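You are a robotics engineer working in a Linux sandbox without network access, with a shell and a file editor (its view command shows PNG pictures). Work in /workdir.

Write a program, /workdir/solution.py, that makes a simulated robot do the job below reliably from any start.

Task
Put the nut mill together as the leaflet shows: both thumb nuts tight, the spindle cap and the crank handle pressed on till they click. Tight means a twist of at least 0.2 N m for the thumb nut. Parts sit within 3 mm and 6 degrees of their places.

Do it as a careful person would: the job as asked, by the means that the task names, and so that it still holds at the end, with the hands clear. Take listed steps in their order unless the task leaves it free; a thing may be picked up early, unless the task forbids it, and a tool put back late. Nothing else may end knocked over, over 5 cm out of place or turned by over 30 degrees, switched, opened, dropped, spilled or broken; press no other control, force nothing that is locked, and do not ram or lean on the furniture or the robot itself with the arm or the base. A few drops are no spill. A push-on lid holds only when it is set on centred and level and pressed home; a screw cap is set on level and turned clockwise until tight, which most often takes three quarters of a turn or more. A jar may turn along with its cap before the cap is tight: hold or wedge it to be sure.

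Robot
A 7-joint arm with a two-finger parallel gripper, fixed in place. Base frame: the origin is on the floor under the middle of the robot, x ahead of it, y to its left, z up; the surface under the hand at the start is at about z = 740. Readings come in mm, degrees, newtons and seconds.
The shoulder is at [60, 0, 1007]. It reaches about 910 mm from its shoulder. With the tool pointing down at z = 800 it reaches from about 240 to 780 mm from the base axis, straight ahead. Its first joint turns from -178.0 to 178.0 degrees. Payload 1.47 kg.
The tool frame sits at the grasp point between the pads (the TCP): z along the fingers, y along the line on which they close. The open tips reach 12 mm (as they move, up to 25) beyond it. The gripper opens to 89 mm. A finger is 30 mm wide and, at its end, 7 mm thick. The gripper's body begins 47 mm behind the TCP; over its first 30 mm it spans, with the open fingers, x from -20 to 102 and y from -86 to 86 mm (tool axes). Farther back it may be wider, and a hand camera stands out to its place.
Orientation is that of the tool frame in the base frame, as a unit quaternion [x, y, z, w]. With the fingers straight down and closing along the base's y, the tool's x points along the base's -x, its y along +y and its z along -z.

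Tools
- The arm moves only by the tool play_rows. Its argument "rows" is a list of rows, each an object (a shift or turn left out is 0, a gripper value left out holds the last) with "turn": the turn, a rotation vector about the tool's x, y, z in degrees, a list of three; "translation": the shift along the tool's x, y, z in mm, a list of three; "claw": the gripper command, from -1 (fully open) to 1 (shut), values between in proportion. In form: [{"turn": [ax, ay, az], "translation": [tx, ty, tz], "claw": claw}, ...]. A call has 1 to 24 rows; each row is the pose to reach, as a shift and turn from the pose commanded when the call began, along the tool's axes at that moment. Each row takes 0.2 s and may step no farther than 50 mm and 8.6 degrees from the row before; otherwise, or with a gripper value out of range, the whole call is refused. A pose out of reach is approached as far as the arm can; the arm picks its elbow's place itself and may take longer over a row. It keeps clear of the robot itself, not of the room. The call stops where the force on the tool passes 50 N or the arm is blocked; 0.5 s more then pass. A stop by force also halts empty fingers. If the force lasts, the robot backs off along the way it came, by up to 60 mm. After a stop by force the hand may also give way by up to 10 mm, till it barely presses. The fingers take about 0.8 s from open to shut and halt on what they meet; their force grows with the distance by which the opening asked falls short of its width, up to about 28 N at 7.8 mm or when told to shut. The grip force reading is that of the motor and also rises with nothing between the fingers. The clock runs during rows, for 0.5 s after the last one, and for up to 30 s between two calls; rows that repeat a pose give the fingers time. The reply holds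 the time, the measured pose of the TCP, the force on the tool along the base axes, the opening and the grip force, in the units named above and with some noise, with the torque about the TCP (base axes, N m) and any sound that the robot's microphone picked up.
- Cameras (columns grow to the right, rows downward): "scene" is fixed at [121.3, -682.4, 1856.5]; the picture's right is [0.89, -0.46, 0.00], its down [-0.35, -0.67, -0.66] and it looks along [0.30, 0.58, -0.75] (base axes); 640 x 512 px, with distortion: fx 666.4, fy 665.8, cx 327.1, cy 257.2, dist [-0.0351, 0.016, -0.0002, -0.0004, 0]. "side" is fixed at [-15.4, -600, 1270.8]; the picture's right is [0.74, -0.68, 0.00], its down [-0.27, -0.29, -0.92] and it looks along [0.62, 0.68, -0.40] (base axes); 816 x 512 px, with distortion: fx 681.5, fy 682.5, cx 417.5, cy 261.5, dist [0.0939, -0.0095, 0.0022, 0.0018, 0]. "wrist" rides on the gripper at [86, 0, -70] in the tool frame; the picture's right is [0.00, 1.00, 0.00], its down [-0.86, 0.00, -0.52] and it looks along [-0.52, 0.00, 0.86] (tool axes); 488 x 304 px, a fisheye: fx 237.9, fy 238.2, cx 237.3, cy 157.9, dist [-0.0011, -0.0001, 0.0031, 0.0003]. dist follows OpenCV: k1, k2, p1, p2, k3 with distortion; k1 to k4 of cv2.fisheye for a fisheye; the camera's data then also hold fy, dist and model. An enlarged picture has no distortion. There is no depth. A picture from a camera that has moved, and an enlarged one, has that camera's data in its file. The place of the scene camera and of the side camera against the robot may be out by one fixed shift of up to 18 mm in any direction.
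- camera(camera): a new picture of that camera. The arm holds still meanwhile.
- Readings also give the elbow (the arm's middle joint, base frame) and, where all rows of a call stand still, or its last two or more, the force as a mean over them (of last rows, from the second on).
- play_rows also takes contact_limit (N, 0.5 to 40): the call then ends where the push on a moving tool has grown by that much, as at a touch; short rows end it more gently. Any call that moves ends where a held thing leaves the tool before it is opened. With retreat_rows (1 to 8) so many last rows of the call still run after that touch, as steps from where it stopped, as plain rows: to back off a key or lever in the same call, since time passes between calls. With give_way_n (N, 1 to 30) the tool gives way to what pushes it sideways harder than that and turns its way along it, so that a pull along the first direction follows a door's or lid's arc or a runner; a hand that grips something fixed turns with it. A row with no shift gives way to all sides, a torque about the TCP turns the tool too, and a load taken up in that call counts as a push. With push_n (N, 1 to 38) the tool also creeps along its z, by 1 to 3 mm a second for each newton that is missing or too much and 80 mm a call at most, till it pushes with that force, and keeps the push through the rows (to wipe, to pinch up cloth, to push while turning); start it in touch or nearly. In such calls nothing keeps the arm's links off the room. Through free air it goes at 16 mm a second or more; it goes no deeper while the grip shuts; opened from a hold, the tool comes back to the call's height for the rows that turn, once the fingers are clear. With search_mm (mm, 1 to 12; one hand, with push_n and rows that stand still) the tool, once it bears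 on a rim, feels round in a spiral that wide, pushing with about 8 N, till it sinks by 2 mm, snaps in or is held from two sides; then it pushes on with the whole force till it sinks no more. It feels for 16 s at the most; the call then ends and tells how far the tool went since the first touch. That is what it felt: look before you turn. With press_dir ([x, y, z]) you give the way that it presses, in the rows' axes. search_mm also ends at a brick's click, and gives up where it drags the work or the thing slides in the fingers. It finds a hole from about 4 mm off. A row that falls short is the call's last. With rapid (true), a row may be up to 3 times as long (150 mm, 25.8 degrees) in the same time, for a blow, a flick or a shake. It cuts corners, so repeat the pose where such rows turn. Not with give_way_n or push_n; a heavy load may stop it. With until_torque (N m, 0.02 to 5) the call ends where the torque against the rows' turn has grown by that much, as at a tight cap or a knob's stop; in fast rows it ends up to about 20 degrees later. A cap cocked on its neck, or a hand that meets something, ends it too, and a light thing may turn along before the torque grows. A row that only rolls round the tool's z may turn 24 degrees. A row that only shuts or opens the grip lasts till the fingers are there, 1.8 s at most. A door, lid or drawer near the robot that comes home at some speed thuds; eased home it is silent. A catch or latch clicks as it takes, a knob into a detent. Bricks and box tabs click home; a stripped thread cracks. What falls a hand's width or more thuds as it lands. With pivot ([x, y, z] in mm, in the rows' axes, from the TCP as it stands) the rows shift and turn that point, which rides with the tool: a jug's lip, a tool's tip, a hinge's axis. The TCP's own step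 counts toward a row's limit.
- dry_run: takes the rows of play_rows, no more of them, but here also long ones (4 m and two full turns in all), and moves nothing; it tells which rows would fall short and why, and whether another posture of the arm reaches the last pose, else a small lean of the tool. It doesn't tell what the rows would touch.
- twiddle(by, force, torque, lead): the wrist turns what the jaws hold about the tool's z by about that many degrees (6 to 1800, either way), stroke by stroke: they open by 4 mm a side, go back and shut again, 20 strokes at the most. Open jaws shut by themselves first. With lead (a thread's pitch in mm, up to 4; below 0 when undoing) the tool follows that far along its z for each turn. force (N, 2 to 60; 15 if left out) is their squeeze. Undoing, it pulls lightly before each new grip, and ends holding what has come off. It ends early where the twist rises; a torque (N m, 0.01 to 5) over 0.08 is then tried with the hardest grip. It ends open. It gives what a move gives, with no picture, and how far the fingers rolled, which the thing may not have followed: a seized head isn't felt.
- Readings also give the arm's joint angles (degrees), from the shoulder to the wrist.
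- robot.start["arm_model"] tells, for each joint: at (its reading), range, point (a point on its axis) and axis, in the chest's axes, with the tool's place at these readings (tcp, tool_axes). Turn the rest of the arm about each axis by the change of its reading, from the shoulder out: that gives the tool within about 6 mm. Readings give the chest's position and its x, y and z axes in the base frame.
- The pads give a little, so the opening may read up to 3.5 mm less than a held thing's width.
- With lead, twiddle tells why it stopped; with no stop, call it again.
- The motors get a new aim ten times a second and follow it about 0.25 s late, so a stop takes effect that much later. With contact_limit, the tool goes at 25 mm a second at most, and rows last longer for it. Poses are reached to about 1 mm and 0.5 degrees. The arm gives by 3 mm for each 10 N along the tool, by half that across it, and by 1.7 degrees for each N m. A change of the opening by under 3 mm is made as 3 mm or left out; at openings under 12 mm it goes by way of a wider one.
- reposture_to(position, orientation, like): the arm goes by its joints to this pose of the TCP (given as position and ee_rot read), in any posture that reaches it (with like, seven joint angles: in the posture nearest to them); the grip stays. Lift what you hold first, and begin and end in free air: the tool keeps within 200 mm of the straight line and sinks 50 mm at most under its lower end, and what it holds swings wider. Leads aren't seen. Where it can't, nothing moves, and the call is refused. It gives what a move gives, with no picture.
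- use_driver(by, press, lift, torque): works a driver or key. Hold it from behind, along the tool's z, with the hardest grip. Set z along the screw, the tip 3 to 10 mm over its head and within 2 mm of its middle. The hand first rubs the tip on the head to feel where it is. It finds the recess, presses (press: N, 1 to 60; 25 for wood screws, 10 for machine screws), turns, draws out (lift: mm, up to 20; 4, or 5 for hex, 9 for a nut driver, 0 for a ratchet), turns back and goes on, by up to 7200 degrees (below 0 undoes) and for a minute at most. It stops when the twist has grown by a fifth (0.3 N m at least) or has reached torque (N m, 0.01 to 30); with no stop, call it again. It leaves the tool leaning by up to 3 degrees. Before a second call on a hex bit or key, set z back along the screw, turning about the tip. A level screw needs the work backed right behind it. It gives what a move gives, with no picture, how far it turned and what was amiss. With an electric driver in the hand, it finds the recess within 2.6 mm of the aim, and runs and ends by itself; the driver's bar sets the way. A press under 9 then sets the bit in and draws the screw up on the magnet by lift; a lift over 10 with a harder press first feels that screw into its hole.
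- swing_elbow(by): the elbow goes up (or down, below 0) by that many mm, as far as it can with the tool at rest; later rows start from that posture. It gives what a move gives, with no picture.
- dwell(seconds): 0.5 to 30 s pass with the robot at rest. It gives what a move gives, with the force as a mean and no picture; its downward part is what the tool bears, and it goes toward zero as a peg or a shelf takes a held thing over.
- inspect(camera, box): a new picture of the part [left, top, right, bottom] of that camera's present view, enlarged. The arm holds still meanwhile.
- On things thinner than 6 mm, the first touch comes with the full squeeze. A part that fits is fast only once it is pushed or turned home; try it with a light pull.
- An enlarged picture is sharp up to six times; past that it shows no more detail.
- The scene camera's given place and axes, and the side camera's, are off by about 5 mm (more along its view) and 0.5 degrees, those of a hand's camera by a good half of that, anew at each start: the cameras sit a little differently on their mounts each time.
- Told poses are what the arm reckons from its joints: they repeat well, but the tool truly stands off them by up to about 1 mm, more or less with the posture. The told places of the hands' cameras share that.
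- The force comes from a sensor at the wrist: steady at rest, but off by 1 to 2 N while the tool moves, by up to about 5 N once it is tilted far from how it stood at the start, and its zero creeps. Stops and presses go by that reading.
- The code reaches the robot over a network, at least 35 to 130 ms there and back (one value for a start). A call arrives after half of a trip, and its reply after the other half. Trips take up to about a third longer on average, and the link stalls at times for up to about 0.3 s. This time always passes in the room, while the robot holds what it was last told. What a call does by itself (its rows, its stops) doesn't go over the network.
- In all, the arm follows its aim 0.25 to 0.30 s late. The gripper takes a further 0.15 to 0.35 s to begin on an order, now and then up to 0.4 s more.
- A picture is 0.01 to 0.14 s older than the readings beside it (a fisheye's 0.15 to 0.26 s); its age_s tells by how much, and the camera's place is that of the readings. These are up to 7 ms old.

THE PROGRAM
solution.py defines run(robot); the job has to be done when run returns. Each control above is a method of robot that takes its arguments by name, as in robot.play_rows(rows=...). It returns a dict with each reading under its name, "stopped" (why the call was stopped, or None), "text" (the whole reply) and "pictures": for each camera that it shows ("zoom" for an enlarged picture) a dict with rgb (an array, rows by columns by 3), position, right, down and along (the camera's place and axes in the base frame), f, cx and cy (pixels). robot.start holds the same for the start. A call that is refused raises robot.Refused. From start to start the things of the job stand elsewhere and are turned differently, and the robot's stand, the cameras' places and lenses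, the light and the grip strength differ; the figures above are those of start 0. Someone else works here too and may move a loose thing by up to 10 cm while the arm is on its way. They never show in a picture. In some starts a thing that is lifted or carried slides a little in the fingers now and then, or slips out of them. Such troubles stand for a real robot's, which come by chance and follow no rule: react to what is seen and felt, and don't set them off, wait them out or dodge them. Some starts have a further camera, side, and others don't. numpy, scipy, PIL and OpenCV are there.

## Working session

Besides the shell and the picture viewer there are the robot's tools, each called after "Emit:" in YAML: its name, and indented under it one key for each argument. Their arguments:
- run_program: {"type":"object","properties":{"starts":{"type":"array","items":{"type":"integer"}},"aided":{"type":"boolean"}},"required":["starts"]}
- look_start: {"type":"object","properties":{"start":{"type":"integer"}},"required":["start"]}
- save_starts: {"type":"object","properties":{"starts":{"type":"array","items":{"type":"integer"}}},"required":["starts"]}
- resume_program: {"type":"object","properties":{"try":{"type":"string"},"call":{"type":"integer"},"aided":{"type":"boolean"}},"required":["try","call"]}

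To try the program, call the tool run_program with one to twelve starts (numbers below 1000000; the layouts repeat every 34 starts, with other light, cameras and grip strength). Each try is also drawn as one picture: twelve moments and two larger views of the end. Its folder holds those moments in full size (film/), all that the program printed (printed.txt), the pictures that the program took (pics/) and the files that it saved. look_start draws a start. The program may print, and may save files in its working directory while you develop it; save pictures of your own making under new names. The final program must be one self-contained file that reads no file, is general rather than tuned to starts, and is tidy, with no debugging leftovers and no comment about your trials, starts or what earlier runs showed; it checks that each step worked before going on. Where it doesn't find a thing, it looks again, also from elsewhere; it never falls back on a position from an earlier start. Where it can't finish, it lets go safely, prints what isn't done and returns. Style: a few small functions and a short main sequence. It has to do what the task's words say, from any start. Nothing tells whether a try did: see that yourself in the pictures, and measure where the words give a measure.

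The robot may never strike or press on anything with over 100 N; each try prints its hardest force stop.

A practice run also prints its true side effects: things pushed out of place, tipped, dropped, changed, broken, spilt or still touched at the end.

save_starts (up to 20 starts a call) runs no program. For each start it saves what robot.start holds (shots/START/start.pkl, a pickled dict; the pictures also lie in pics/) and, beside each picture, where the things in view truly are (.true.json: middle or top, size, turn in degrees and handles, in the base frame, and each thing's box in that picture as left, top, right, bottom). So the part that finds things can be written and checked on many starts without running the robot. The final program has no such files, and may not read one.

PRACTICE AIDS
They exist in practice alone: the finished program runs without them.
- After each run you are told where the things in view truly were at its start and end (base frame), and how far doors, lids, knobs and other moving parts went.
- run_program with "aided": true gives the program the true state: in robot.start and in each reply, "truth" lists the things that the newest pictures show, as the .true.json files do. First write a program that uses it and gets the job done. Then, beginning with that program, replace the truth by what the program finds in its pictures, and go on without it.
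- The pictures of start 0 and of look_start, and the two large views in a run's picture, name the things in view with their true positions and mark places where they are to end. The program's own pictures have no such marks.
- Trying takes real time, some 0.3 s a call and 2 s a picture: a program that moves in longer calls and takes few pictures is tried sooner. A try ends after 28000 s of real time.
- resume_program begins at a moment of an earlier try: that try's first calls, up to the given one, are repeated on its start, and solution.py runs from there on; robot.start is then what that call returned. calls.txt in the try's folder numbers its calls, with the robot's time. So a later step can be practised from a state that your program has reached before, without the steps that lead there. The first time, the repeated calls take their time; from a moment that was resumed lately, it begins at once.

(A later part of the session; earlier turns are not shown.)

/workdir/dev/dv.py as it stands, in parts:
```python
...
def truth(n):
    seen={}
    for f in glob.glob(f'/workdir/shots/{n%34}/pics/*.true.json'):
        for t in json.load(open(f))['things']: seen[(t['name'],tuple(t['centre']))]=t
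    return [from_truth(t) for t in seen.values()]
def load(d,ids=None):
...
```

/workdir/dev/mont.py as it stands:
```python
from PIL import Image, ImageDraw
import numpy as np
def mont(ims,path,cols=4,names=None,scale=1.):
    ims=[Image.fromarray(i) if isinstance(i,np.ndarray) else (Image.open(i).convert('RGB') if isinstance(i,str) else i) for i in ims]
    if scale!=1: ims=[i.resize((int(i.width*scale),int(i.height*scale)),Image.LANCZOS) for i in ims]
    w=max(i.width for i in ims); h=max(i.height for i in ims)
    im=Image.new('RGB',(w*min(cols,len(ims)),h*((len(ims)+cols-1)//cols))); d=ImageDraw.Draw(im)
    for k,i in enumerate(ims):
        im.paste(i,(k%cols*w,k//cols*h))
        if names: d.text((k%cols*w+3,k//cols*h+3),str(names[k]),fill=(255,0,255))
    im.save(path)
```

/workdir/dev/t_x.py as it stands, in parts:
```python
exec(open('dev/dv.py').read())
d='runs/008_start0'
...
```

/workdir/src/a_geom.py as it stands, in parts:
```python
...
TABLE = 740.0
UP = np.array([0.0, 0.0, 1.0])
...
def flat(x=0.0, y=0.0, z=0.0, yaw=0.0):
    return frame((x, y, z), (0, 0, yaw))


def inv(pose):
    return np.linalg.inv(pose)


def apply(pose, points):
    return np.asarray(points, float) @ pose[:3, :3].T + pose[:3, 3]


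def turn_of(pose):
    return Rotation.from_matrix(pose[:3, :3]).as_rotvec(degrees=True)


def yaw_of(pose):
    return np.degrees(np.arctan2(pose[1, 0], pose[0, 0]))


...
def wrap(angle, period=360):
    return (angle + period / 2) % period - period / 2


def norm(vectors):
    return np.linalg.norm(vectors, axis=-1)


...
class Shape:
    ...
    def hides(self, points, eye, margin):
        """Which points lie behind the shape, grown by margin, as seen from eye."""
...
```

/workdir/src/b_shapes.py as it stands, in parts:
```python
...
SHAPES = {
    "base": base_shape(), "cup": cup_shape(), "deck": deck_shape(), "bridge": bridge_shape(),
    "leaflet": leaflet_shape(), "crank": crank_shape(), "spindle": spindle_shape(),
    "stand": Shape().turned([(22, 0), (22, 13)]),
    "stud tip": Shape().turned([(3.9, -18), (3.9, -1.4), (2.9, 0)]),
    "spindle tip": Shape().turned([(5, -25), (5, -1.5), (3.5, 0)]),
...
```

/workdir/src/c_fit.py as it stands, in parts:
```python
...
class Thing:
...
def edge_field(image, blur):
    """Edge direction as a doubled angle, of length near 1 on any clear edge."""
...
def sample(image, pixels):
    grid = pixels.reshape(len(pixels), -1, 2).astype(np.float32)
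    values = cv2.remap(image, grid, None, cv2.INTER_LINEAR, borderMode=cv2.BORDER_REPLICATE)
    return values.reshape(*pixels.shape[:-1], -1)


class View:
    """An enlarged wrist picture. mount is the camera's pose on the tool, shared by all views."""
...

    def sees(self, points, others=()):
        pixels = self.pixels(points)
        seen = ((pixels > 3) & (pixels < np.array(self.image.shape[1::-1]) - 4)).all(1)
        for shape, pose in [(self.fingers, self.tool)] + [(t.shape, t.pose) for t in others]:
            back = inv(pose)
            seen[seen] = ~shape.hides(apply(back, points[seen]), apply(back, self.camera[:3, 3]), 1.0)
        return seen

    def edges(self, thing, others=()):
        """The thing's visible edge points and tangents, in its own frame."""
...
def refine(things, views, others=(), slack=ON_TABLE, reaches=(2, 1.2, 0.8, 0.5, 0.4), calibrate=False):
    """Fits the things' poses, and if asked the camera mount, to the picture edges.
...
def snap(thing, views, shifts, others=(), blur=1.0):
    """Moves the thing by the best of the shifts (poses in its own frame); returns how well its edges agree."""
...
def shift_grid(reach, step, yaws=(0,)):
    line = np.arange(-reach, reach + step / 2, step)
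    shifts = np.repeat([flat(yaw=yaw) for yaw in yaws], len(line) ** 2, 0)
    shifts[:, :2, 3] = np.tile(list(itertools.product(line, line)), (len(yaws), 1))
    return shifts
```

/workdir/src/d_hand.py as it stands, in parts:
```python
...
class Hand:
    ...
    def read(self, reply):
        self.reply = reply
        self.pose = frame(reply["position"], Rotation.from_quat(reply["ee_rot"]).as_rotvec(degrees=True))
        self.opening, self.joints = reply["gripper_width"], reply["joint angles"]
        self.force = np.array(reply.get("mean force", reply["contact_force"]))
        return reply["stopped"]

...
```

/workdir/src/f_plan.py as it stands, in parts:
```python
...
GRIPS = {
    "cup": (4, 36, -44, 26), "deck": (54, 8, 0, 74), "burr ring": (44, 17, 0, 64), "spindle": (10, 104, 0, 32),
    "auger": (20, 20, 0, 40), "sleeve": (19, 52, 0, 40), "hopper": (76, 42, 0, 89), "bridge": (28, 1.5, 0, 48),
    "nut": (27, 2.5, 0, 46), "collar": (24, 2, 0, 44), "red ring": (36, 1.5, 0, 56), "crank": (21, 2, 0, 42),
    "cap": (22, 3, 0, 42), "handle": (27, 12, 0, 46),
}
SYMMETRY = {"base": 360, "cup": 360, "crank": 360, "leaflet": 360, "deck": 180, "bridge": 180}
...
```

Emit:
run_program:
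  starts: [0,1,2,4,6,8,9,11,12,14]
  aided: true

```text
start 0: the program ran to its end; ended at 61 s after 64 calls; force stops 0; side effects: none; picture: runs/009_start0/film.png
truly, at the start (base frame, mm): nut mill base middle [516.0, 129.0, 825.0], turned -91.0 degrees; meal cup middle [450.0, 320.0, 764.0], turned -72.0 degrees; mill deck middle [675.0, 301.0, 750.0], turned -90.0 degrees; burr ring middle [389.0, 82.0, 754.0], turned -139.0 degrees; burr spindle middle [718.0, 194.0, 813.0], turned -88.0 degrees; feed auger middle [547.0, -166.0, 756.0], turned -84.0 degrees; copper hopper middle [736.0, -177.0, 766.0], turned -127.0 degrees; spacer sleeve middle [658.0, -84.0, 777.0], turned -66.0 degrees; spacer sleeve middle [726.0, -26.0, 777.0], turned -116.0 degrees; mill bridge middle [673.0, 80.0, 744.0], turned -85.0 degrees; blue thrust collar middle [452.0, -71.0, 746.0], turned 178.0 degrees; red setting ring middle [602.0, -61.0, 745.0], turned 143.0 degrees; mill crank middle [530.0, -25.0, 756.0], turned 83.0 degrees; thumb nut middle [424.0, -23.0, 747.0], turned 171.0 degrees; thumb nut middle [385.0, 150.0, 747.0], turned 12.0 degrees; spindle cap middle [673.0, -25.0, 749.0], turned 26.0 degrees
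truly, at the end (base frame, mm): nut mill base middle [516.0, 129.0, 825.0], turned -91.0 degrees; meal cup middle [450.0, 320.0, 764.0], turned -72.0 degrees; mill deck middle [675.0, 301.0, 750.0], turned -90.0 degrees; burr ring middle [389.0, 82.0, 754.0], turned -139.0 degrees; burr spindle middle [718.0, 194.0, 813.0], turned -88.0 degrees; feed auger middle [547.0, -166.0, 756.0], turned -84.0 degrees; copper hopper middle [736.0, -177.0, 766.0], turned -127.0 degrees; spacer sleeve middle [658.0, -84.0, 777.0], turned -66.0 degrees; spacer sleeve middle [726.0, -26.0, 777.0], turned -116.0 degrees; mill bridge middle [673.0, 80.0, 744.0], turned -85.0 degrees; blue thrust collar middle [452.0, -71.0, 746.0], turned 178.0 degrees; red setting ring middle [602.0, -61.0, 745.0], turned 143.0 degrees; mill crank middle [530.0, -25.0, 756.0], turned 83.0 degrees; thumb nut middle [424.0, -23.0, 747.0], turned 171.0 degrees; thumb nut middle [385.0, 150.0, 747.0], turned 12.0 degrees; spindle cap middle [673.0, -25.0, 749.0], turned 26.0 degrees
[0] [ 39.8 -27.4   4.3 121.    1.8  86.2   4.5]
[0] [-10.8 -32.4 -26.4 129.5 -14.2  80.3   7.8] [410, 409]
[0] [-19.8 -30.4 -19.9 129.6 -10.2  79.3   3.9]
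[0] [0.  0.  0.1] [ 0.    0.   -0.16] [-0.07  0.32  0.  ]
[0] [-0.1  0.  -0.1] [-0. -0.  0.] [-0.12  0.43  0.  ]
[0] [0.  0.  0.2] [ 0.04  0.16 -0.  ] [-0.23  0.38 -0.2 ]
[0] [ 0.  -0.1 -0.1] [-0.  0. -0.] [0.12 0.37 0.3 ]

start 1: the program ran to its end; ended at 61 s after 64 calls; force stops 0; side effects: none; picture: runs/009_start1/film.png
truly, at the start (base frame, mm): nut mill base middle [438.0, 68.0, 825.0], turned 107.0 degrees; meal cup middle [648.0, 264.0, 764.0], turned -82.0 degrees; mill deck middle [785.0, 252.0, 750.0], turned -83.0 degrees; burr ring middle [619.0, -122.0, 754.0], turned 4.0 degrees; burr spindle middle [819.0, 133.0, 813.0], turned -87.0 degrees; feed auger middle [501.0, -212.0, 756.0], turned -140.0 degrees; copper hopper middle [751.0, -184.0, 766.0], turned -86.0 degrees; spacer sleeve middle [826.0, 28.0, 777.0], turned -99.0 degrees; spacer sleeve middle [751.0, -116.0, 777.0], turned -84.0 degrees; mill bridge middle [738.0, 19.0, 744.0], turned 93.0 degrees; blue thrust collar middle [684.0, -87.0, 746.0], turned -73.0 degrees; red setting ring middle [592.0, -197.0, 745.0], turned -143.0 degrees; mill crank middle [494.0, -79.0, 756.0], turned -61.0 degrees; thumb nut middle [513.0, 229.0, 747.0], turned 50.0 degrees; thumb nut middle [563.0, 79.0, 747.0], turned -73.0 degrees; spindle cap middle [565.0, -17.0, 749.0], turned 170.0 degrees
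truly, at the end (base frame, mm): nut mill base middle [438.0, 68.0, 825.0], turned 107.0 degrees; meal cup middle [648.0, 264.0, 764.0], turned -82.0 degrees; mill deck middle [785.0, 252.0, 750.0], turned -83.0 degrees; burr ring middle [619.0, -122.0, 754.0], turned 4.0 degrees; burr spindle middle [819.0, 133.0, 813.0], turned -87.0 degrees; feed auger middle [501.0, -212.0, 756.0], turned -140.0 degrees; copper hopper middle [751.0, -184.0, 766.0], turned -86.0 degrees; spacer sleeve middle [826.0, 28.0, 777.0], turned -99.0 degrees; spacer sleeve middle [751.0, -116.0, 777.0], turned -84.0 degrees; mill bridge middle [738.0, 19.0, 744.0], turned 93.0 degrees; blue thrust collar middle [684.0, -87.0, 746.0], turned -73.0 degrees; red setting ring middle [592.0, -197.0, 745.0], turned -143.0 degrees; mill crank middle [494.0, -79.0, 756.0], turned -61.0 degrees; thumb nut middle [513.0, 229.0, 747.0], turned 50.0 degrees; thumb nut middle [563.0, 79.0, 747.0], turned -73.0 degrees; spindle cap middle [565.0, -17.0, 749.0], turned 170.0 degrees
[0] [ 41.  -27.3   3.4 121.    1.4  86.3   4.9]
[0] [-10.9 -32.2 -26.5 129.4 -14.1  80.3   7.7] [410, 409]
[0] [-19.2 -30.4 -20.3 129.6 -10.4  79.4   4. ]
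[0] [-0.1  0.  -0.1] [-0.05  0.1  -0.1 ] [0.51 0.12 0.3 ]
[0] [0. 0. 0.] [ 0. -0.  0.] [0.08 0.11 0.2 ]
[0] [0.  0.  0.1] [0. 0. 0.] [0.19 0.38 0.  ]
[0] [ 0.   0.  -0.2] [-0.  0. -0.] [-0.08  0.39  0.5 ]

start 2: the program ran to its end; ended at 59 s after 64 calls; force stops 0; side effects: none; picture: runs/009_start2/film.png
truly, at the start (base frame, mm): nut mill base middle [596.0, 113.0, 825.0], turned -2.0 degrees; meal cup middle [424.0, 324.0, 764.0], turned -49.0 degrees; mill deck middle [651.0, 329.0, 750.0], turned -99.0 degrees; burr ring middle [395.0, 78.0, 754.0], turned -85.0 degrees; burr spindle middle [767.0, 263.0, 813.0], turned -92.0 degrees; feed auger middle [603.0, -46.0, 756.0], turned 71.0 degrees; copper hopper middle [700.0, -56.0, 766.0], turned 12.0 degrees; spacer sleeve middle [746.0, 122.0, 777.0], turned -107.0 degrees; spacer sleeve middle [741.0, 29.0, 777.0], turned -85.0 degrees; mill bridge middle [700.0, 124.0, 744.0], turned -85.0 degrees; blue thrust collar middle [337.0, -9.0, 746.0], turned -167.0 degrees; red setting ring middle [610.0, -110.0, 745.0], turned 109.0 degrees; mill crank middle [522.0, -93.0, 756.0], turned 75.0 degrees; thumb nut middle [448.0, 147.0, 747.0], turned -44.0 degrees; thumb nut middle [541.0, 331.0, 747.0], turned 12.0 degrees; spindle cap middle [552.0, 231.0, 749.0], turned 58.0 degrees
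truly, at the end (base frame, mm): nut mill base middle [596.0, 113.0, 825.0], turned -2.0 degrees; meal cup middle [424.0, 324.0, 764.0], turned -49.0 degrees; mill deck middle [651.0, 329.0, 750.0], turned -99.0 degrees; burr ring middle [395.0, 78.0, 754.0], turned -85.0 degrees; burr spindle middle [767.0, 263.0, 813.0], turned -92.0 degrees; feed auger middle [603.0, -46.0, 756.0], turned 71.0 degrees; copper hopper middle [700.0, -56.0, 766.0], turned 12.0 degrees; spacer sleeve middle [746.0, 122.0, 777.0], turned -107.0 degrees; spacer sleeve middle [741.0, 29.0, 777.0], turned -85.0 degrees; mill bridge middle [700.0, 124.0, 744.0], turned -85.0 degrees; blue thrust collar middle [337.0, -9.0, 746.0], turned -167.0 degrees; red setting ring middle [610.0, -110.0, 745.0], turned 109.0 degrees; mill crank middle [522.0, -93.0, 756.0], turned 75.0 degrees; thumb nut middle [448.0, 147.0, 747.0], turned -44.0 degrees; thumb nut middle [541.0, 331.0, 747.0], turned 12.0 degrees; spindle cap middle [552.0, 231.0, 749.0], turned 58.0 degrees
[0] [ 40.  -27.4   4.3 121.    1.7  86.3   4.5]
[0] [ -9.7 -32.5 -27.4 129.3 -14.5  80.6   8.2] [410, 409]
[0] [-20.6 -30.1 -19.3 129.5  -9.7  79.4   3.3]
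[0] [0.  0.  0.1] [ 0.    0.   -0.15] [ 0.49 -0.31  0.1 ]
[0] [-0.1 -0.1  0. ] [ 0. -0. -0.] [0.31 0.59 0.3 ]
[0] [0.  0.  0.1] [ 0. -0.  0.] [-0.29  0.21  0.1 ]
[0] [0.1 0.  0. ] [-0. -0. -0.] [ 0.39 -0.09  0.1 ]

start 4: the program ran to its end; ended at 58 s after 64 calls; force stops 0; side effects: none; picture: runs/009_start4/film.png
truly, at the start (base frame, mm): nut mill base middle [530.0, 60.0, 825.0], turned -90.0 degrees; meal cup middle [345.0, 183.0, 764.0], turned -33.0 degrees; mill deck middle [664.0, 256.0, 750.0], turned -100.0 degrees; burr ring middle [374.0, -23.0, 754.0], turned 45.0 degrees; burr spindle middle [715.0, 89.0, 813.0], turned -90.0 degrees; feed auger middle [677.0, -121.0, 756.0], turned 55.0 degrees; copper hopper middle [731.0, -224.0, 766.0], turned -127.0 degrees; spacer sleeve middle [692.0, -33.0, 777.0], turned -78.0 degrees; spacer sleeve middle [736.0, -121.0, 777.0], turned -71.0 degrees; mill bridge middle [651.0, 73.0, 744.0], turned -93.0 degrees; blue thrust collar middle [449.0, -212.0, 746.0], turned 92.0 degrees; red setting ring middle [291.0, -185.0, 745.0], turned -60.0 degrees; mill crank middle [614.0, -178.0, 756.0], turned -1.0 degrees; thumb nut middle [500.0, 250.0, 747.0], turned -51.0 degrees; thumb nut middle [565.0, -46.0, 747.0], turned 149.0 degrees; spindle cap middle [491.0, -243.0, 749.0], turned -22.0 degrees
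truly, at the end (base frame, mm): nut mill base middle [530.0, 60.0, 825.0], turned -90.0 degrees; meal cup middle [345.0, 183.0, 764.0], turned -33.0 degrees; mill deck middle [664.0, 256.0, 750.0], turned -100.0 degrees; burr ring middle [374.0, -23.0, 754.0], turned 45.0 degrees; burr spindle middle [715.0, 89.0, 813.0], turned -90.0 degrees; feed auger middle [677.0, -121.0, 756.0], turned 55.0 degrees; copper hopper middle [731.0, -224.0, 766.0], turned -127.0 degrees; spacer sleeve middle [692.0, -33.0, 777.0], turned -78.0 degrees; spacer sleeve middle [736.0, -121.0, 777.0], turned -71.0 degrees; mill bridge middle [651.0, 73.0, 744.0], turned -93.0 degrees; blue thrust collar middle [449.0, -212.0, 746.0], turned 92.0 degrees; red setting ring middle [291.0, -185.0, 745.0], turned -60.0 degrees; mill crank middle [614.0, -178.0, 756.0], turned -1.0 degrees; thumb nut middle [500.0, 250.0, 747.0], turned -51.0 degrees; thumb nut middle [565.0, -46.0, 747.0], turned 149.0 degrees; spindle cap middle [491.0, -243.0, 749.0], turned -22.0 degrees
[0] [ 41.3 -27.4   3.  121.    1.5  86.2   5.1]
[0] [-10.2 -32.5 -26.9 129.5 -14.4  80.3   8. ] [410, 409]
[0] [-19.4 -30.4 -20.2 129.6 -10.4  79.3   3.9]
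[0] [0. 0. 0.] [-0. -0.  0.] [0.09 0.16 0.  ]
[0] [-0.1 -0.1  0.1] [ 0.11 -0.04  0.  ] [ 0.14  0.29 -0.2 ]
[0] [0.1 0.  0.1] [-0.    0.    0.15] [-0.09  0.04  0.2 ]
[0] [ 0.   0.  -0.2] [-0. -0. -0.] [-0.04 -0.29  0.  ]

start 6: the program ran to its end; ended at 58 s after 64 calls; force stops 0; side effects: none; picture: runs/009_start6/film.png
truly, at the start (base frame, mm): nut mill base middle [593.0, 10.0, 825.0], turned -97.0 degrees; meal cup middle [575.0, 258.0, 764.0], turned -91.0 degrees; mill deck middle [738.0, 246.0, 750.0], turned -98.0 degrees; burr ring middle [700.0, -121.0, 754.0], turned 103.0 degrees; burr spindle middle [668.0, 135.0, 813.0], turned -127.0 degrees; feed auger middle [619.0, -107.0, 756.0], turned -162.0 degrees; copper hopper middle [784.0, -219.0, 766.0], turned -150.0 degrees; spacer sleeve middle [779.0, -6.0, 777.0], turned -72.0 degrees; spacer sleeve middle [696.0, -34.0, 777.0], turned -73.0 degrees; mill bridge middle [758.0, 98.0, 744.0], turned -71.0 degrees; blue thrust collar middle [461.0, 149.0, 746.0], turned -179.0 degrees; red setting ring middle [491.0, -207.0, 745.0], turned -174.0 degrees; mill crank middle [470.0, 5.0, 756.0], turned -57.0 degrees; thumb nut middle [390.0, 110.0, 747.0], turned 11.0 degrees; thumb nut middle [571.0, 125.0, 747.0], turned 152.0 degrees; spindle cap middle [587.0, -190.0, 749.0], turned -35.0 degrees
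truly, at the end (base frame, mm): nut mill base middle [593.0, 10.0, 825.0], turned -97.0 degrees; meal cup middle [575.0, 258.0, 764.0], turned -91.0 degrees; mill deck middle [738.0, 246.0, 750.0], turned -98.0 degrees; burr ring middle [700.0, -121.0, 754.0], turned 103.0 degrees; burr spindle middle [668.0, 135.0, 813.0], turned -127.0 degrees; feed auger middle [619.0, -107.0, 756.0], turned -162.0 degrees; copper hopper middle [784.0, -219.0, 766.0], turned -150.0 degrees; spacer sleeve middle [779.0, -6.0, 777.0], turned -72.0 degrees; spacer sleeve middle [696.0, -34.0, 777.0], turned -73.0 degrees; mill bridge middle [758.0, 98.0, 744.0], turned -71.0 degrees; blue thrust collar middle [461.0, 149.0, 746.0], turned -179.0 degrees; red setting ring middle [491.0, -207.0, 745.0], turned -174.0 degrees; mill crank middle [470.0, 5.0, 756.0], turned -57.0 degrees; thumb nut middle [390.0, 110.0, 747.0], turned 11.0 degrees; thumb nut middle [571.0, 125.0, 747.0], turned 152.0 degrees; spindle cap middle [587.0, -190.0, 749.0], turned -35.0 degrees
[0] [ 41.3 -27.3   3.1 120.8   1.3  86.3   5. ]
[0] [-10.2 -32.6 -27.  129.5 -14.5  80.4   8.2] [410, 409]
[0] [-20.6 -30.3 -19.4 129.6  -9.8  79.3   3.5]
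[0] [0. 0. 0.] [ 0.  0. -0.] [-0.35  0.27  0.2 ]
[0] [0. 0. 0.] [ 0. -0.  0.] [-0.27  0.05  0.5 ]
[0] [0. 0. 0.] [0.   0.   0.11] [ 0.55 -0.17  0.6 ]
[0] [ 0.1  0.  -0.1] [0. 0. 0.] [ 0.17 -0.05  0.1 ]

start 8: the program ran to its end; ended at 59 s after 64 calls; force stops 0; side effects: none; picture: runs/009_start8/film.png
truly, at the start (base frame, mm): nut mill base middle [564.0, -27.0, 825.0], turned -141.0 degrees; meal cup middle [720.0, 20.0, 764.0], turned 29.0 degrees; mill deck middle [847.0, -137.0, 750.0], turned -133.0 degrees; burr ring middle [561.0, -372.0, 754.0], turned 1.0 degrees; burr spindle middle [746.0, -322.0, 813.0], turned -121.0 degrees; feed auger middle [544.0, -172.0, 756.0], turned 172.0 degrees; copper hopper middle [537.0, -495.0, 766.0], turned 3.0 degrees; spacer sleeve middle [721.0, -385.0, 777.0], turned -132.0 degrees; spacer sleeve middle [690.0, -292.0, 777.0], turned -151.0 degrees; mill bridge middle [599.0, -245.0, 744.0], turned -103.0 degrees; blue thrust collar middle [375.0, -209.0, 746.0], turned 112.0 degrees; red setting ring middle [610.0, -429.0, 745.0], turned 24.0 degrees; mill crank middle [414.0, -414.0, 756.0], turned 108.0 degrees; thumb nut middle [445.0, -179.0, 747.0], turned -26.0 degrees; thumb nut middle [477.0, -234.0, 747.0], turned -116.0 degrees; spindle cap middle [720.0, -122.0, 749.0], turned -22.0 degrees
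truly, at the end (base frame, mm): nut mill base middle [564.0, -27.0, 825.0], turned -141.0 degrees; meal cup middle [720.0, 20.0, 764.0], turned 29.0 degrees; mill deck middle [847.0, -137.0, 750.0], turned -133.0 degrees; burr ring middle [561.0, -372.0, 754.0], turned 1.0 degrees; burr spindle middle [746.0, -322.0, 813.0], turned -121.0 degrees; feed auger middle [544.0, -172.0, 756.0], turned 172.0 degrees; copper hopper middle [537.0, -495.0, 766.0], turned 3.0 degrees; spacer sleeve middle [721.0, -385.0, 777.0], turned -132.0 degrees; spacer sleeve middle [690.0, -292.0, 777.0], turned -151.0 degrees; mill bridge middle [599.0, -245.0, 744.0], turned -103.0 degrees; blue thrust collar middle [375.0, -209.0, 746.0], turned 112.0 degrees; red setting ring middle [610.0, -429.0, 745.0], turned 24.0 degrees; mill crank middle [414.0, -414.0, 756.0], turned 108.0 degrees; thumb nut middle [445.0, -179.0, 747.0], turned -26.0 degrees; thumb nut middle [477.0, -234.0, 747.0], turned -116.0 degrees; spindle cap middle [720.0, -122.0, 749.0], turned -22.0 degrees
[0] [ 39.2 -27.2   4.6 120.8   2.2  86.4   4.2]
[0] [-10.8 -32.4 -26.6 129.4 -14.1  80.3   7.9] [410, 409]
[0] [-19.5 -30.4 -20.2 129.6 -10.3  79.3   4. ]
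[0] [0. 0. 0.] [-0. -0.  0.] [0.   0.07 0.2 ]
[0] [0.  0.  0.1] [-0. -0. -0.] [ 0.43  0.1  -0.1 ]
[0] [0.1 0.  0.1] [-0.  0.  0.] [ 0.5   0.53 -0.2 ]
[0] [0. 0. 0.] [-0. -0.  0.] [-0.03 -0.    0.  ]

start 9: the program ran to its end; ended at 61 s after 64 calls; force stops 0; side effects: none; picture: runs/009_start9/film.png
truly, at the start (base frame, mm): nut mill base middle [577.0, 153.0, 825.0], turned -89.0 degrees; meal cup middle [575.0, 365.0, 764.0], turned -85.0 degrees; mill deck middle [723.0, 357.0, 750.0], turned -93.0 degrees; burr ring middle [541.0, 270.0, 754.0], turned -109.0 degrees; burr spindle middle [764.0, 222.0, 813.0], turned -94.0 degrees; feed auger middle [458.0, 57.0, 756.0], turned -109.0 degrees; copper hopper middle [578.0, -32.0, 766.0], turned 116.0 degrees; spacer sleeve middle [778.0, 121.0, 777.0], turned -74.0 degrees; spacer sleeve middle [690.0, -50.0, 777.0], turned -57.0 degrees; mill bridge middle [725.0, 99.0, 744.0], turned -84.0 degrees; blue thrust collar middle [665.0, 45.0, 746.0], turned 60.0 degrees; red setting ring middle [673.0, -130.0, 745.0], turned -37.0 degrees; mill crank middle [439.0, 129.0, 756.0], turned -31.0 degrees; thumb nut middle [477.0, 297.0, 747.0], turned -60.0 degrees; thumb nut middle [695.0, 207.0, 747.0], turned 37.0 degrees; spindle cap middle [385.0, 60.0, 749.0], turned -19.0 degrees
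truly, at the end (base frame, mm): nut mill base middle [577.0, 153.0, 825.0], turned -89.0 degrees; meal cup middle [575.0, 365.0, 764.0], turned -85.0 degrees; mill deck middle [723.0, 357.0, 750.0], turned -93.0 degrees; burr ring middle [541.0, 270.0, 754.0], turned -109.0 degrees; burr spindle middle [764.0, 222.0, 813.0], turned -94.0 degrees; feed auger middle [458.0, 57.0, 756.0], turned -109.0 degrees; copper hopper middle [578.0, -32.0, 766.0], turned 116.0 degrees; spacer sleeve middle [778.0, 121.0, 777.0], turned -74.0 degrees; spacer sleeve middle [690.0, -50.0, 777.0], turned -57.0 degrees; mill bridge middle [725.0, 99.0, 744.0], turned -84.0 degrees; blue thrust collar middle [665.0, 45.0, 746.0], turned 60.0 degrees; red setting ring middle [673.0, -130.0, 745.0], turned -37.0 degrees; mill crank middle [439.0, 129.0, 756.0], turned -31.0 degrees; thumb nut middle [477.0, 297.0, 747.0], turned -60.0 degrees; thumb nut middle [695.0, 207.0, 747.0], turned 37.0 degrees; spindle cap middle [385.0, 60.0, 749.0], turned -19.0 degrees
[0] [ 50.  -27.3  -3.4 121.   -1.5  86.2   8.1]
[0] [ -3.3 -34.5 -31.8 129.  -17.6  81.7  11.1] [410, 409]
[0] [-31.4 -28.7 -11.  129.7  -5.5  78.6  -1.2]
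[0] [0.1 0.  0.1] [ 0.1   0.06 -0.16] [-0.13 -0.26  0.3 ]
[0] [0. 0. 0.] [0.   0.   0.11] [0.16 0.67 0.4 ]
[0] [-0.1  0.   0.1] [-0.  0. -0.] [0.23 0.36 0.3 ]
[0] [ 0.  -0.1 -0.1] [-0.   -0.    0.11] [-0.26  0.43 -0.4 ]

start 11: the program ran to its end; ended at 61 s after 64 calls; force stops 0; side effects: none; picture: runs/009_start11/film.png
truly, at the start (base frame, mm): nut mill base middle [574.0, 161.0, 825.0], turned 80.0 degrees; meal cup middle [558.0, 373.0, 764.0], turned -95.0 degrees; mill deck middle [726.0, 355.0, 750.0], turned 115.0 degrees; burr ring middle [396.0, 93.0, 754.0], turned 157.0 degrees; burr spindle middle [761.0, 236.0, 813.0], turned -91.0 degrees; feed auger middle [446.0, -45.0, 756.0], turned 58.0 degrees; copper hopper middle [719.0, -53.0, 766.0], turned 116.0 degrees; spacer sleeve middle [754.0, 70.0, 777.0], turned -106.0 degrees; spacer sleeve middle [773.0, 32.0, 777.0], turned -90.0 degrees; mill bridge middle [698.0, 92.0, 744.0], turned -76.0 degrees; blue thrust collar middle [512.0, -72.0, 746.0], turned 75.0 degrees; red setting ring middle [498.0, 41.0, 745.0], turned -43.0 degrees; mill crank middle [605.0, -108.0, 756.0], turned 7.0 degrees; thumb nut middle [463.0, 186.0, 747.0], turned 3.0 degrees; thumb nut middle [465.0, 275.0, 747.0], turned 34.0 degrees; spindle cap middle [505.0, -14.0, 749.0], turned -169.0 degrees
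truly, at the end (base frame, mm): nut mill base middle [574.0, 161.0, 825.0], turned 80.0 degrees; meal cup middle [558.0, 373.0, 764.0], turned -95.0 degrees; mill deck middle [726.0, 355.0, 750.0], turned 115.0 degrees; burr ring middle [396.0, 93.0, 754.0], turned 157.0 degrees; burr spindle middle [761.0, 236.0, 813.0], turned -91.0 degrees; feed auger middle [446.0, -45.0, 756.0], turned 58.0 degrees; copper hopper middle [719.0, -53.0, 766.0], turned 116.0 degrees; spacer sleeve middle [754.0, 70.0, 777.0], turned -106.0 degrees; spacer sleeve middle [773.0, 32.0, 777.0], turned -90.0 degrees; mill bridge middle [698.0, 92.0, 744.0], turned -76.0 degrees; blue thrust collar middle [512.0, -72.0, 746.0], turned 75.0 degrees; red setting ring middle [498.0, 41.0, 745.0], turned -43.0 degrees; mill crank middle [605.0, -108.0, 756.0], turned 7.0 degrees; thumb nut middle [463.0, 186.0, 747.0], turned 3.0 degrees; thumb nut middle [465.0, 275.0, 747.0], turned 34.0 degrees; spindle cap middle [505.0, -14.0, 749.0], turned -169.0 degrees
[0] [ 40.3 -27.2   3.7 120.9   1.9  86.5   4.5]
[0] [-10.8 -32.2 -26.6 129.3 -14.1  80.4   7.7] [410, 409]
[0] [-20.6 -30.  -19.3 129.5  -9.8  79.4   3.5]
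[0] [0.  0.1 0. ] [0. 0. 0.] [-0.1   0.05  0.5 ]
[0] [0.  0.  0.1] [ 0. -0. -0.] [ 0.75 -0.    0.1 ]
[0] [0.  0.  0.1] [0.   0.   0.16] [ 0.5  -0.05  0.5 ]
[0] [ 0.   0.1 -0.1] [ 0. -0.  0.] [ 0.25  0.2  -0.2 ]

start 12: the program ran to its end; ended at 63 s after 64 calls; force stops 0; side effects: none; picture: runs/009_start12/film.png
truly, at the start (base frame, mm): nut mill base middle [564.0, 126.0, 825.0], turned 18.0 degrees; meal cup middle [528.0, 289.0, 764.0], turned -83.0 degrees; mill deck middle [721.0, 353.0, 750.0], turned -93.0 degrees; burr ring middle [583.0, -129.0, 754.0], turned 156.0 degrees; burr spindle middle [781.0, 225.0, 813.0], turned -90.0 degrees; feed auger middle [423.0, 108.0, 756.0], turned -127.0 degrees; copper hopper middle [760.0, -53.0, 766.0], turned -96.0 degrees; spacer sleeve middle [720.0, 171.0, 777.0], turned -86.0 degrees; spacer sleeve middle [765.0, 71.0, 777.0], turned -118.0 degrees; mill bridge middle [711.0, 72.0, 744.0], turned -81.0 degrees; blue thrust collar middle [426.0, 37.0, 746.0], turned -114.0 degrees; red setting ring middle [826.0, -143.0, 745.0], turned -27.0 degrees; mill crank middle [489.0, -80.0, 756.0], turned 132.0 degrees; thumb nut middle [445.0, 159.0, 747.0], turned 70.0 degrees; thumb nut middle [714.0, 259.0, 747.0], turned 152.0 degrees; spindle cap middle [625.0, 6.0, 749.0], turned 44.0 degrees
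truly, at the end (base frame, mm): nut mill base middle [564.0, 126.0, 825.0], turned 18.0 degrees; meal cup middle [528.0, 289.0, 764.0], turned -83.0 degrees; mill deck middle [721.0, 353.0, 750.0], turned -93.0 degrees; burr ring middle [583.0, -129.0, 754.0], turned 156.0 degrees; burr spindle middle [781.0, 225.0, 813.0], turned -90.0 degrees; feed auger middle [423.0, 108.0, 756.0], turned -127.0 degrees; copper hopper middle [760.0, -53.0, 766.0], turned -96.0 degrees; spacer sleeve middle [720.0, 171.0, 777.0], turned -86.0 degrees; spacer sleeve middle [765.0, 71.0, 777.0], turned -118.0 degrees; mill bridge middle [711.0, 72.0, 744.0], turned -81.0 degrees; blue thrust collar middle [426.0, 37.0, 746.0], turned -114.0 degrees; red setting ring middle [826.0, -143.0, 745.0], turned -27.0 degrees; mill crank middle [489.0, -80.0, 756.0], turned 132.0 degrees; thumb nut middle [445.0, 159.0, 747.0], turned 70.0 degrees; thumb nut middle [714.0, 259.0, 747.0], turned 152.0 degrees; spindle cap middle [625.0, 6.0, 749.0], turned 44.0 degrees
[0] [ 41.2 -27.    3.2 120.8   1.4  86.4   4.8]
[0] [ -9.9 -32.8 -27.2 129.5 -14.6  80.3   8.1] [410, 409]
[0] [-20.4 -30.4 -19.5 129.7  -9.9  79.1   3.4]
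[0] [0. 0. 0.] [ 0.  0. -0.] [0.18 0.43 0.  ]
[0] [0.  0.  0.1] [ 0. -0.  0.] [ 0.37 -0.12 -0.4 ]
[0] [0. 0. 0.] [ 0.  0. -0.] [ 0.22 -0.13  0.4 ]
[0] [ 0.   0.2 -0.1] [-0. -0.  0.] [0.43 0.02 0.3 ]

start 14: the program ran to its end; ended at 62 s after 64 calls; force stops 0; side effects: none; picture: runs/009_start14/film.png
truly, at the start (base frame, mm): nut mill base middle [598.0, 68.0, 825.0], turned 169.0 degrees; meal cup middle [616.0, 276.0, 764.0], turned -87.0 degrees; mill deck middle [786.0, 242.0, 750.0], turned -87.0 degrees; burr ring middle [810.0, -247.0, 754.0], turned -57.0 degrees; burr spindle middle [834.0, 92.0, 813.0], turned -90.0 degrees; feed auger middle [489.0, 18.0, 756.0], turned -71.0 degrees; copper hopper middle [625.0, -171.0, 766.0], turned 101.0 degrees; spacer sleeve middle [738.0, -81.0, 777.0], turned -94.0 degrees; spacer sleeve middle [746.0, -136.0, 777.0], turned -83.0 degrees; mill bridge middle [750.0, 43.0, 744.0], turned -57.0 degrees; blue thrust collar middle [345.0, -117.0, 746.0], turned -142.0 degrees; red setting ring middle [510.0, -106.0, 745.0], turned 36.0 degrees; mill crank middle [532.0, -219.0, 756.0], turned 106.0 degrees; thumb nut middle [452.0, 142.0, 747.0], turned 18.0 degrees; thumb nut middle [595.0, 187.0, 747.0], turned -100.0 degrees; spindle cap middle [713.0, -244.0, 749.0], turned 90.0 degrees
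truly, at the end (base frame, mm): nut mill base middle [598.0, 68.0, 825.0], turned 169.0 degrees; meal cup middle [616.0, 276.0, 764.0], turned -87.0 degrees; mill deck middle [786.0, 242.0, 750.0], turned -87.0 degrees; burr ring middle [810.0, -247.0, 754.0], turned -57.0 degrees; burr spindle middle [834.0, 92.0, 813.0], turned -90.0 degrees; feed auger middle [489.0, 18.0, 756.0], turned -71.0 degrees; copper hopper middle [625.0, -171.0, 766.0], turned 101.0 degrees; spacer sleeve middle [738.0, -81.0, 777.0], turned -94.0 degrees; spacer sleeve middle [746.0, -136.0, 777.0], turned -83.0 degrees; mill bridge middle [750.0, 43.0, 744.0], turned -57.0 degrees; blue thrust collar middle [345.0, -117.0, 746.0], turned -142.0 degrees; red setting ring middle [510.0, -106.0, 745.0], turned 36.0 degrees; mill crank middle [532.0, -219.0, 756.0], turned 106.0 degrees; thumb nut middle [452.0, 142.0, 747.0], turned 18.0 degrees; thumb nut middle [595.0, 187.0, 747.0], turned -100.0 degrees; spindle cap middle [713.0, -244.0, 749.0], turned 90.0 degrees
[0] [ 41.1 -27.3   3.3 121.    1.5  86.2   4.8]
[0] [ -8.7 -32.9 -28.1 129.4 -14.9  80.5   8.6] [410, 409]
[0] [-19.1 -30.5 -20.5 129.6 -10.3  79.4   4. ]
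[0] [0.1 0.  0. ] [ 0.   0.  -0.1] [-0.02  0.27  0.5 ]
[0] [0.  0.  0.1] [-0.    0.    0.11] [-0.27  0.08  0.2 ]
[0] [0.1 0.  0. ] [-0.05  0.1  -0.  ] [0.12 0.63 0.3 ]
[0] [ 0.1 -0.1 -0.1] [ 0.   -0.    0.11] [-0.13  0.32  0.1 ]
```

```bash
cd /workdir; cat > src/e_find.py <<'E'
# ---------------------------------------------------------------- finding the parts

CELL = 2.0


class Chart:
    """Picture edges gathered on level planes. Only edges that really lie in a plane add up on it."""

    def __init__(self, views, low, high):
        self.views, self.low = views, np.array(low, float)
        self.cells = np.stack(np.meshgrid(*(np.arange(a, b, CELL) for a, b in zip(low, high))), -1)
        self.plane = functools.lru_cache(None)(self.gather)

    def gather(self, z):
        points = np.dstack([self.cells, np.full(self.cells.shape[:2], TABLE + z)])
        total, count = np.zeros(self.cells.shape, np.float32), np.zeros(self.cells.shape[:2], np.float32)
        for view in self.views:
            rows, columns = np.nonzero(view.inside(view.pixels(points[::8, ::8])))
            if len(rows):
                part = tuple(slice(max(8 * k.min() - 8, 0), 8 * k.max() + 8) for k in (rows, columns))
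                pixels = view.pixels(cv2.resize(points[part], None, fx=2, fy=2))
                field = edge_field(sample(view.smooth, pixels), 0.8) * view.inside(pixels)[..., None]
                total[part] += cv2.resize(field, None, fx=0.5, fy=0.5, interpolation=cv2.INTER_AREA)
                count[part] += view.inside(pixels[::2, ::2])
        return np.pad(total / np.maximum(count, 1)[..., None], ((128, 128), (128, 128), (0, 0))).transpose(2, 0, 1).copy()

    def match(self, rows):
        height, width = self.cells.shape[:2]
        score = np.zeros((height, width), np.float32)
        for x, y, z, tx, ty, _ in rows:
            i, j = round(y / CELL) + 128, round(x / CELL) + 128
            field = self.plane(2 * round(z / 2))[:, i:i + height, j:j + width]
            score += cv2.addWeighted(field[0], ty * ty - tx * tx, field[1], -2 * tx * ty, 0)
        return score / len(rows)

    def candidates(self, kind, count):
        """The poses at which the level edges of this kind of thing are met best."""
        shape = SHAPES[kind]
        rows = shape.edges[abs(shape.edges[:, 5]) < 0.01]
        rows = rows[~shape.hides(rows[:, :3], 1e4 * UP, -0.25) & (rows[:, 2] > min(3, shape.top / 2))]
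        rows = rows[::len(rows) // 120 + 1]
        yaws = np.arange(0, SYMMETRY.get(kind, 1), 4)
        best, turn = np.full(self.cells.shape[:2], -1.0), np.zeros(self.cells.shape[:2])
        for yaw in yaws:
            score = self.match(apply(flat(yaw=yaw), rows.reshape(-1, 2, 3)).reshape(-1, 6))
            turn[score > best], best = yaw, np.maximum(best, score)
        found = []
        for _ in range(count):
            peak = np.unravel_index(best.argmax(), best.shape)
            found.append(Thing(kind, flat(*self.cells[peak], TABLE, turn[peak])))
            found[-1].peak = best[peak]  # dev
            best[norm(self.cells - self.cells[peak]) < 14] = -1
        return found


E
python3 - <<'E'
p='src/c_fit.py'; s=open(p).read()
s=s.replace('''    def sees(self, points, others=()):
        pixels = self.pixels(points)
        seen = ((pixels > 3) & (pixels < np.array(self.image.shape[1::-1]) - 4)).all(1)
''','''    def inside(self, pixels):
        return ((pixels > 3) & (pixels < np.array(self.image.shape[1::-1]) - 4)).all(-1)

    def sees(self, points, others=()):
        seen = self.inside(self.pixels(points))
''')
open(p,'w').write(s)
p='dev/dv.py'; s=open(p).read()
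s+='''
def load2(d):
    told,S=pickle.load(open(d+'/shots.pkl','rb')); mount=told.copy(); V=[]
    for f,(pose,op) in zip(sorted(glob.glob(d+'/pics/*zoom.png')),S):
        p=json.load(open(f[:-3]+'json')); p['rgb']=np.array(Image.open(f).convert('RGB'))
        V.append(View(p,pose,mount,op))
    return told,mount,V
'''
open(p,'w').write(s)
E
cat > dev/t_find.py <<'E'
exec(open('dev/dv.py').read())
import time
for n in map(int,sys.argv[1:]):
    told,mount,V=load2(f'runs/009_start{n}'); T=truth(n); t0=time.time()
    C=Chart(V[:32],(200,-700),(950,700))
    c=C.candidates('base',4); tb=[t for t in T if t.kind=='base'][0]
    print(n,'base',[(round(float(x.peak),2),round(norm(x.place-tb.place)),round(wrap(yaw_of(x.pose)-yaw_of(tb.pose)))) for x in c],'%.1fs'%(time.time()-t0))
    b=c[0]; W=[v for v in V if v.inside(v.pixels(b.place))]
    snap(b,W,shift_grid(6,1,(-3,-1.5,0,1.5,3)),(),2)
    q=refine([b],W,calibrate=True,reaches=(6,5,4,3,2,2,1.2,1.2,.8,.5,.5))
    print('  calib q %.2f'%q,len(W),mount[:3,3],turn_of(inv(told)@mount),'base-truth',(b.pose-tb.pose)[:2,3],'%.1fs'%(time.time()-t0))
    C=Chart(V[:32],(200,-700),(950,700))
    for kind in GRIPS:
        c=C.candidates(kind,6); tt=[t for t in T if t.kind==kind]
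        print('  ',kind,' '.join('%.2f%s'%(x.peak,'*' if tt and min(norm((x.place-t.place)[:2]) for t in tt)<5 else '') for x in c),'%.1fs'%(time.time()-t0))
E
python3 dev/t_find.py 0 8
```

```text
0 base [(0.44, 1, -1), (0.29, 14, -1), (0.27, 15, -1), (0.25, 349, -89)] 6.3s
  calib q 0.85 15 [ 85.61  -1.89 -70.61] [ 0.21 -0.08  0.2 ] base-truth [0.99 0.56] 7.6s
   cup 0.72* 0.35 0.32 0.31 0.31 0.30 10.5s
   deck 0.68* 0.31 0.31 0.30 0.30 0.26 15.3s
   burr ring 0.66* 0.55 0.40 0.39 0.38 0.35 17.3s
   spindle 0.45 0.42 0.32 0.32 0.31 0.31 20.5s
   auger 0.63* 0.54 0.37 0.34 0.31 0.30 21.5s
   sleeve 0.65* 0.65* 0.47 0.41 0.41 0.40 22.4s
   hopper 0.89* 0.33 0.32 0.29 0.29 0.27 23.3s
   bridge 0.69* 0.47 0.43 0.43 0.43 0.41 25.5s
   nut 0.72* 0.68* 0.53 0.49 0.45 0.44 26.6s
   collar 0.70* 0.68 0.66 0.57 0.51 0.47 27.6s
   red ring 0.69* 0.56 0.54 0.49 0.48 0.47 27.7s
   crank 0.46* 0.32 0.28 0.28 0.27 0.26 31.4s
   cap 0.66 0.64 0.64 0.57 0.53 0.51 31.4s
   handle 0.45 0.45 0.44 0.42 0.40 0.36 32.4s
8 base [(0.43, 1, 1), (0.28, 16, 1), (0.28, 13, -179), (0.26, 15, -3)] 5.4s
  calib q 0.84 14 [ 85.07   0.56 -67.79] [-0.17  0.27  0.04] base-truth [0.36 0.1 ] 6.6s
   cup 0.71* 0.39 0.36 0.34 0.32 0.32 9.4s
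   deck 0.71* 0.33 0.29 0.28 0.28 0.28 13.4s
   burr ring 0.64* 0.52 0.37 0.37 0.37 0.33 15.3s
   spindle 0.43 0.41 0.37 0.36 0.35 0.31 18.5s
   auger 0.59* 0.30 0.30 0.30 0.29 0.28 19.6s
   sleeve 0.68* 0.66* 0.52 0.40 0.39 0.35 20.4s
   hopper 0.93* 0.33 0.30 0.29 0.28 0.28 21.4s
   bridge 0.70* 0.40 0.38 0.37 0.37 0.35 23.5s
   nut 0.73* 0.71* 0.61 0.55 0.53 0.38 24.6s
   collar 0.76* 0.69 0.67 0.58 0.48 0.48 25.7s
   red ring 0.79* 0.61 0.55 0.55 0.53 0.47 25.7s
   crank 0.45* 0.32 0.29 0.28 0.27 0.26 29.4s
   cap 0.72 0.64 0.62 0.58 0.55 0.50 29.4s
   handle 0.45 0.40 0.33 0.29 0.28 0.27 30.4s
```

```bash
cd /workdir; cat > dev/t_crops.py <<'E'
exec(open('dev/dv.py').read())
ims=[]
for n in (0,1,2,4,6,8,9,11,12,14):
    told,mount,V=load2(f'runs/009_start{n}'); T=truth(n)
    for kind in ['base']+list(GRIPS)[:-1]:
        t=[t for t in T if t.kind==kind][0]; c=t.place+(0,0,t.shape.top/2)
        v=min(V[:32],key=lambda v:norm(v.pixels(c)-244)); u=v.pixels(c); r=max(np.abs(v.pixels(apply(t.pose,t.shape.skin))-u).max()*1.25,20)
        im=np.clip(np.exp(v.image)-20,0,255).astype(np.uint8)
        ims.append(cv2.resize(cv2.getRectSubPix(im,(int(2*r),int(2*r)),tuple(map(float,u))),(104,104),interpolation=cv2.INTER_CUBIC))
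mont(ims,'pics/m1.png',14)
E
python3 dev/t_crops.py
```

```text
(no output)
```

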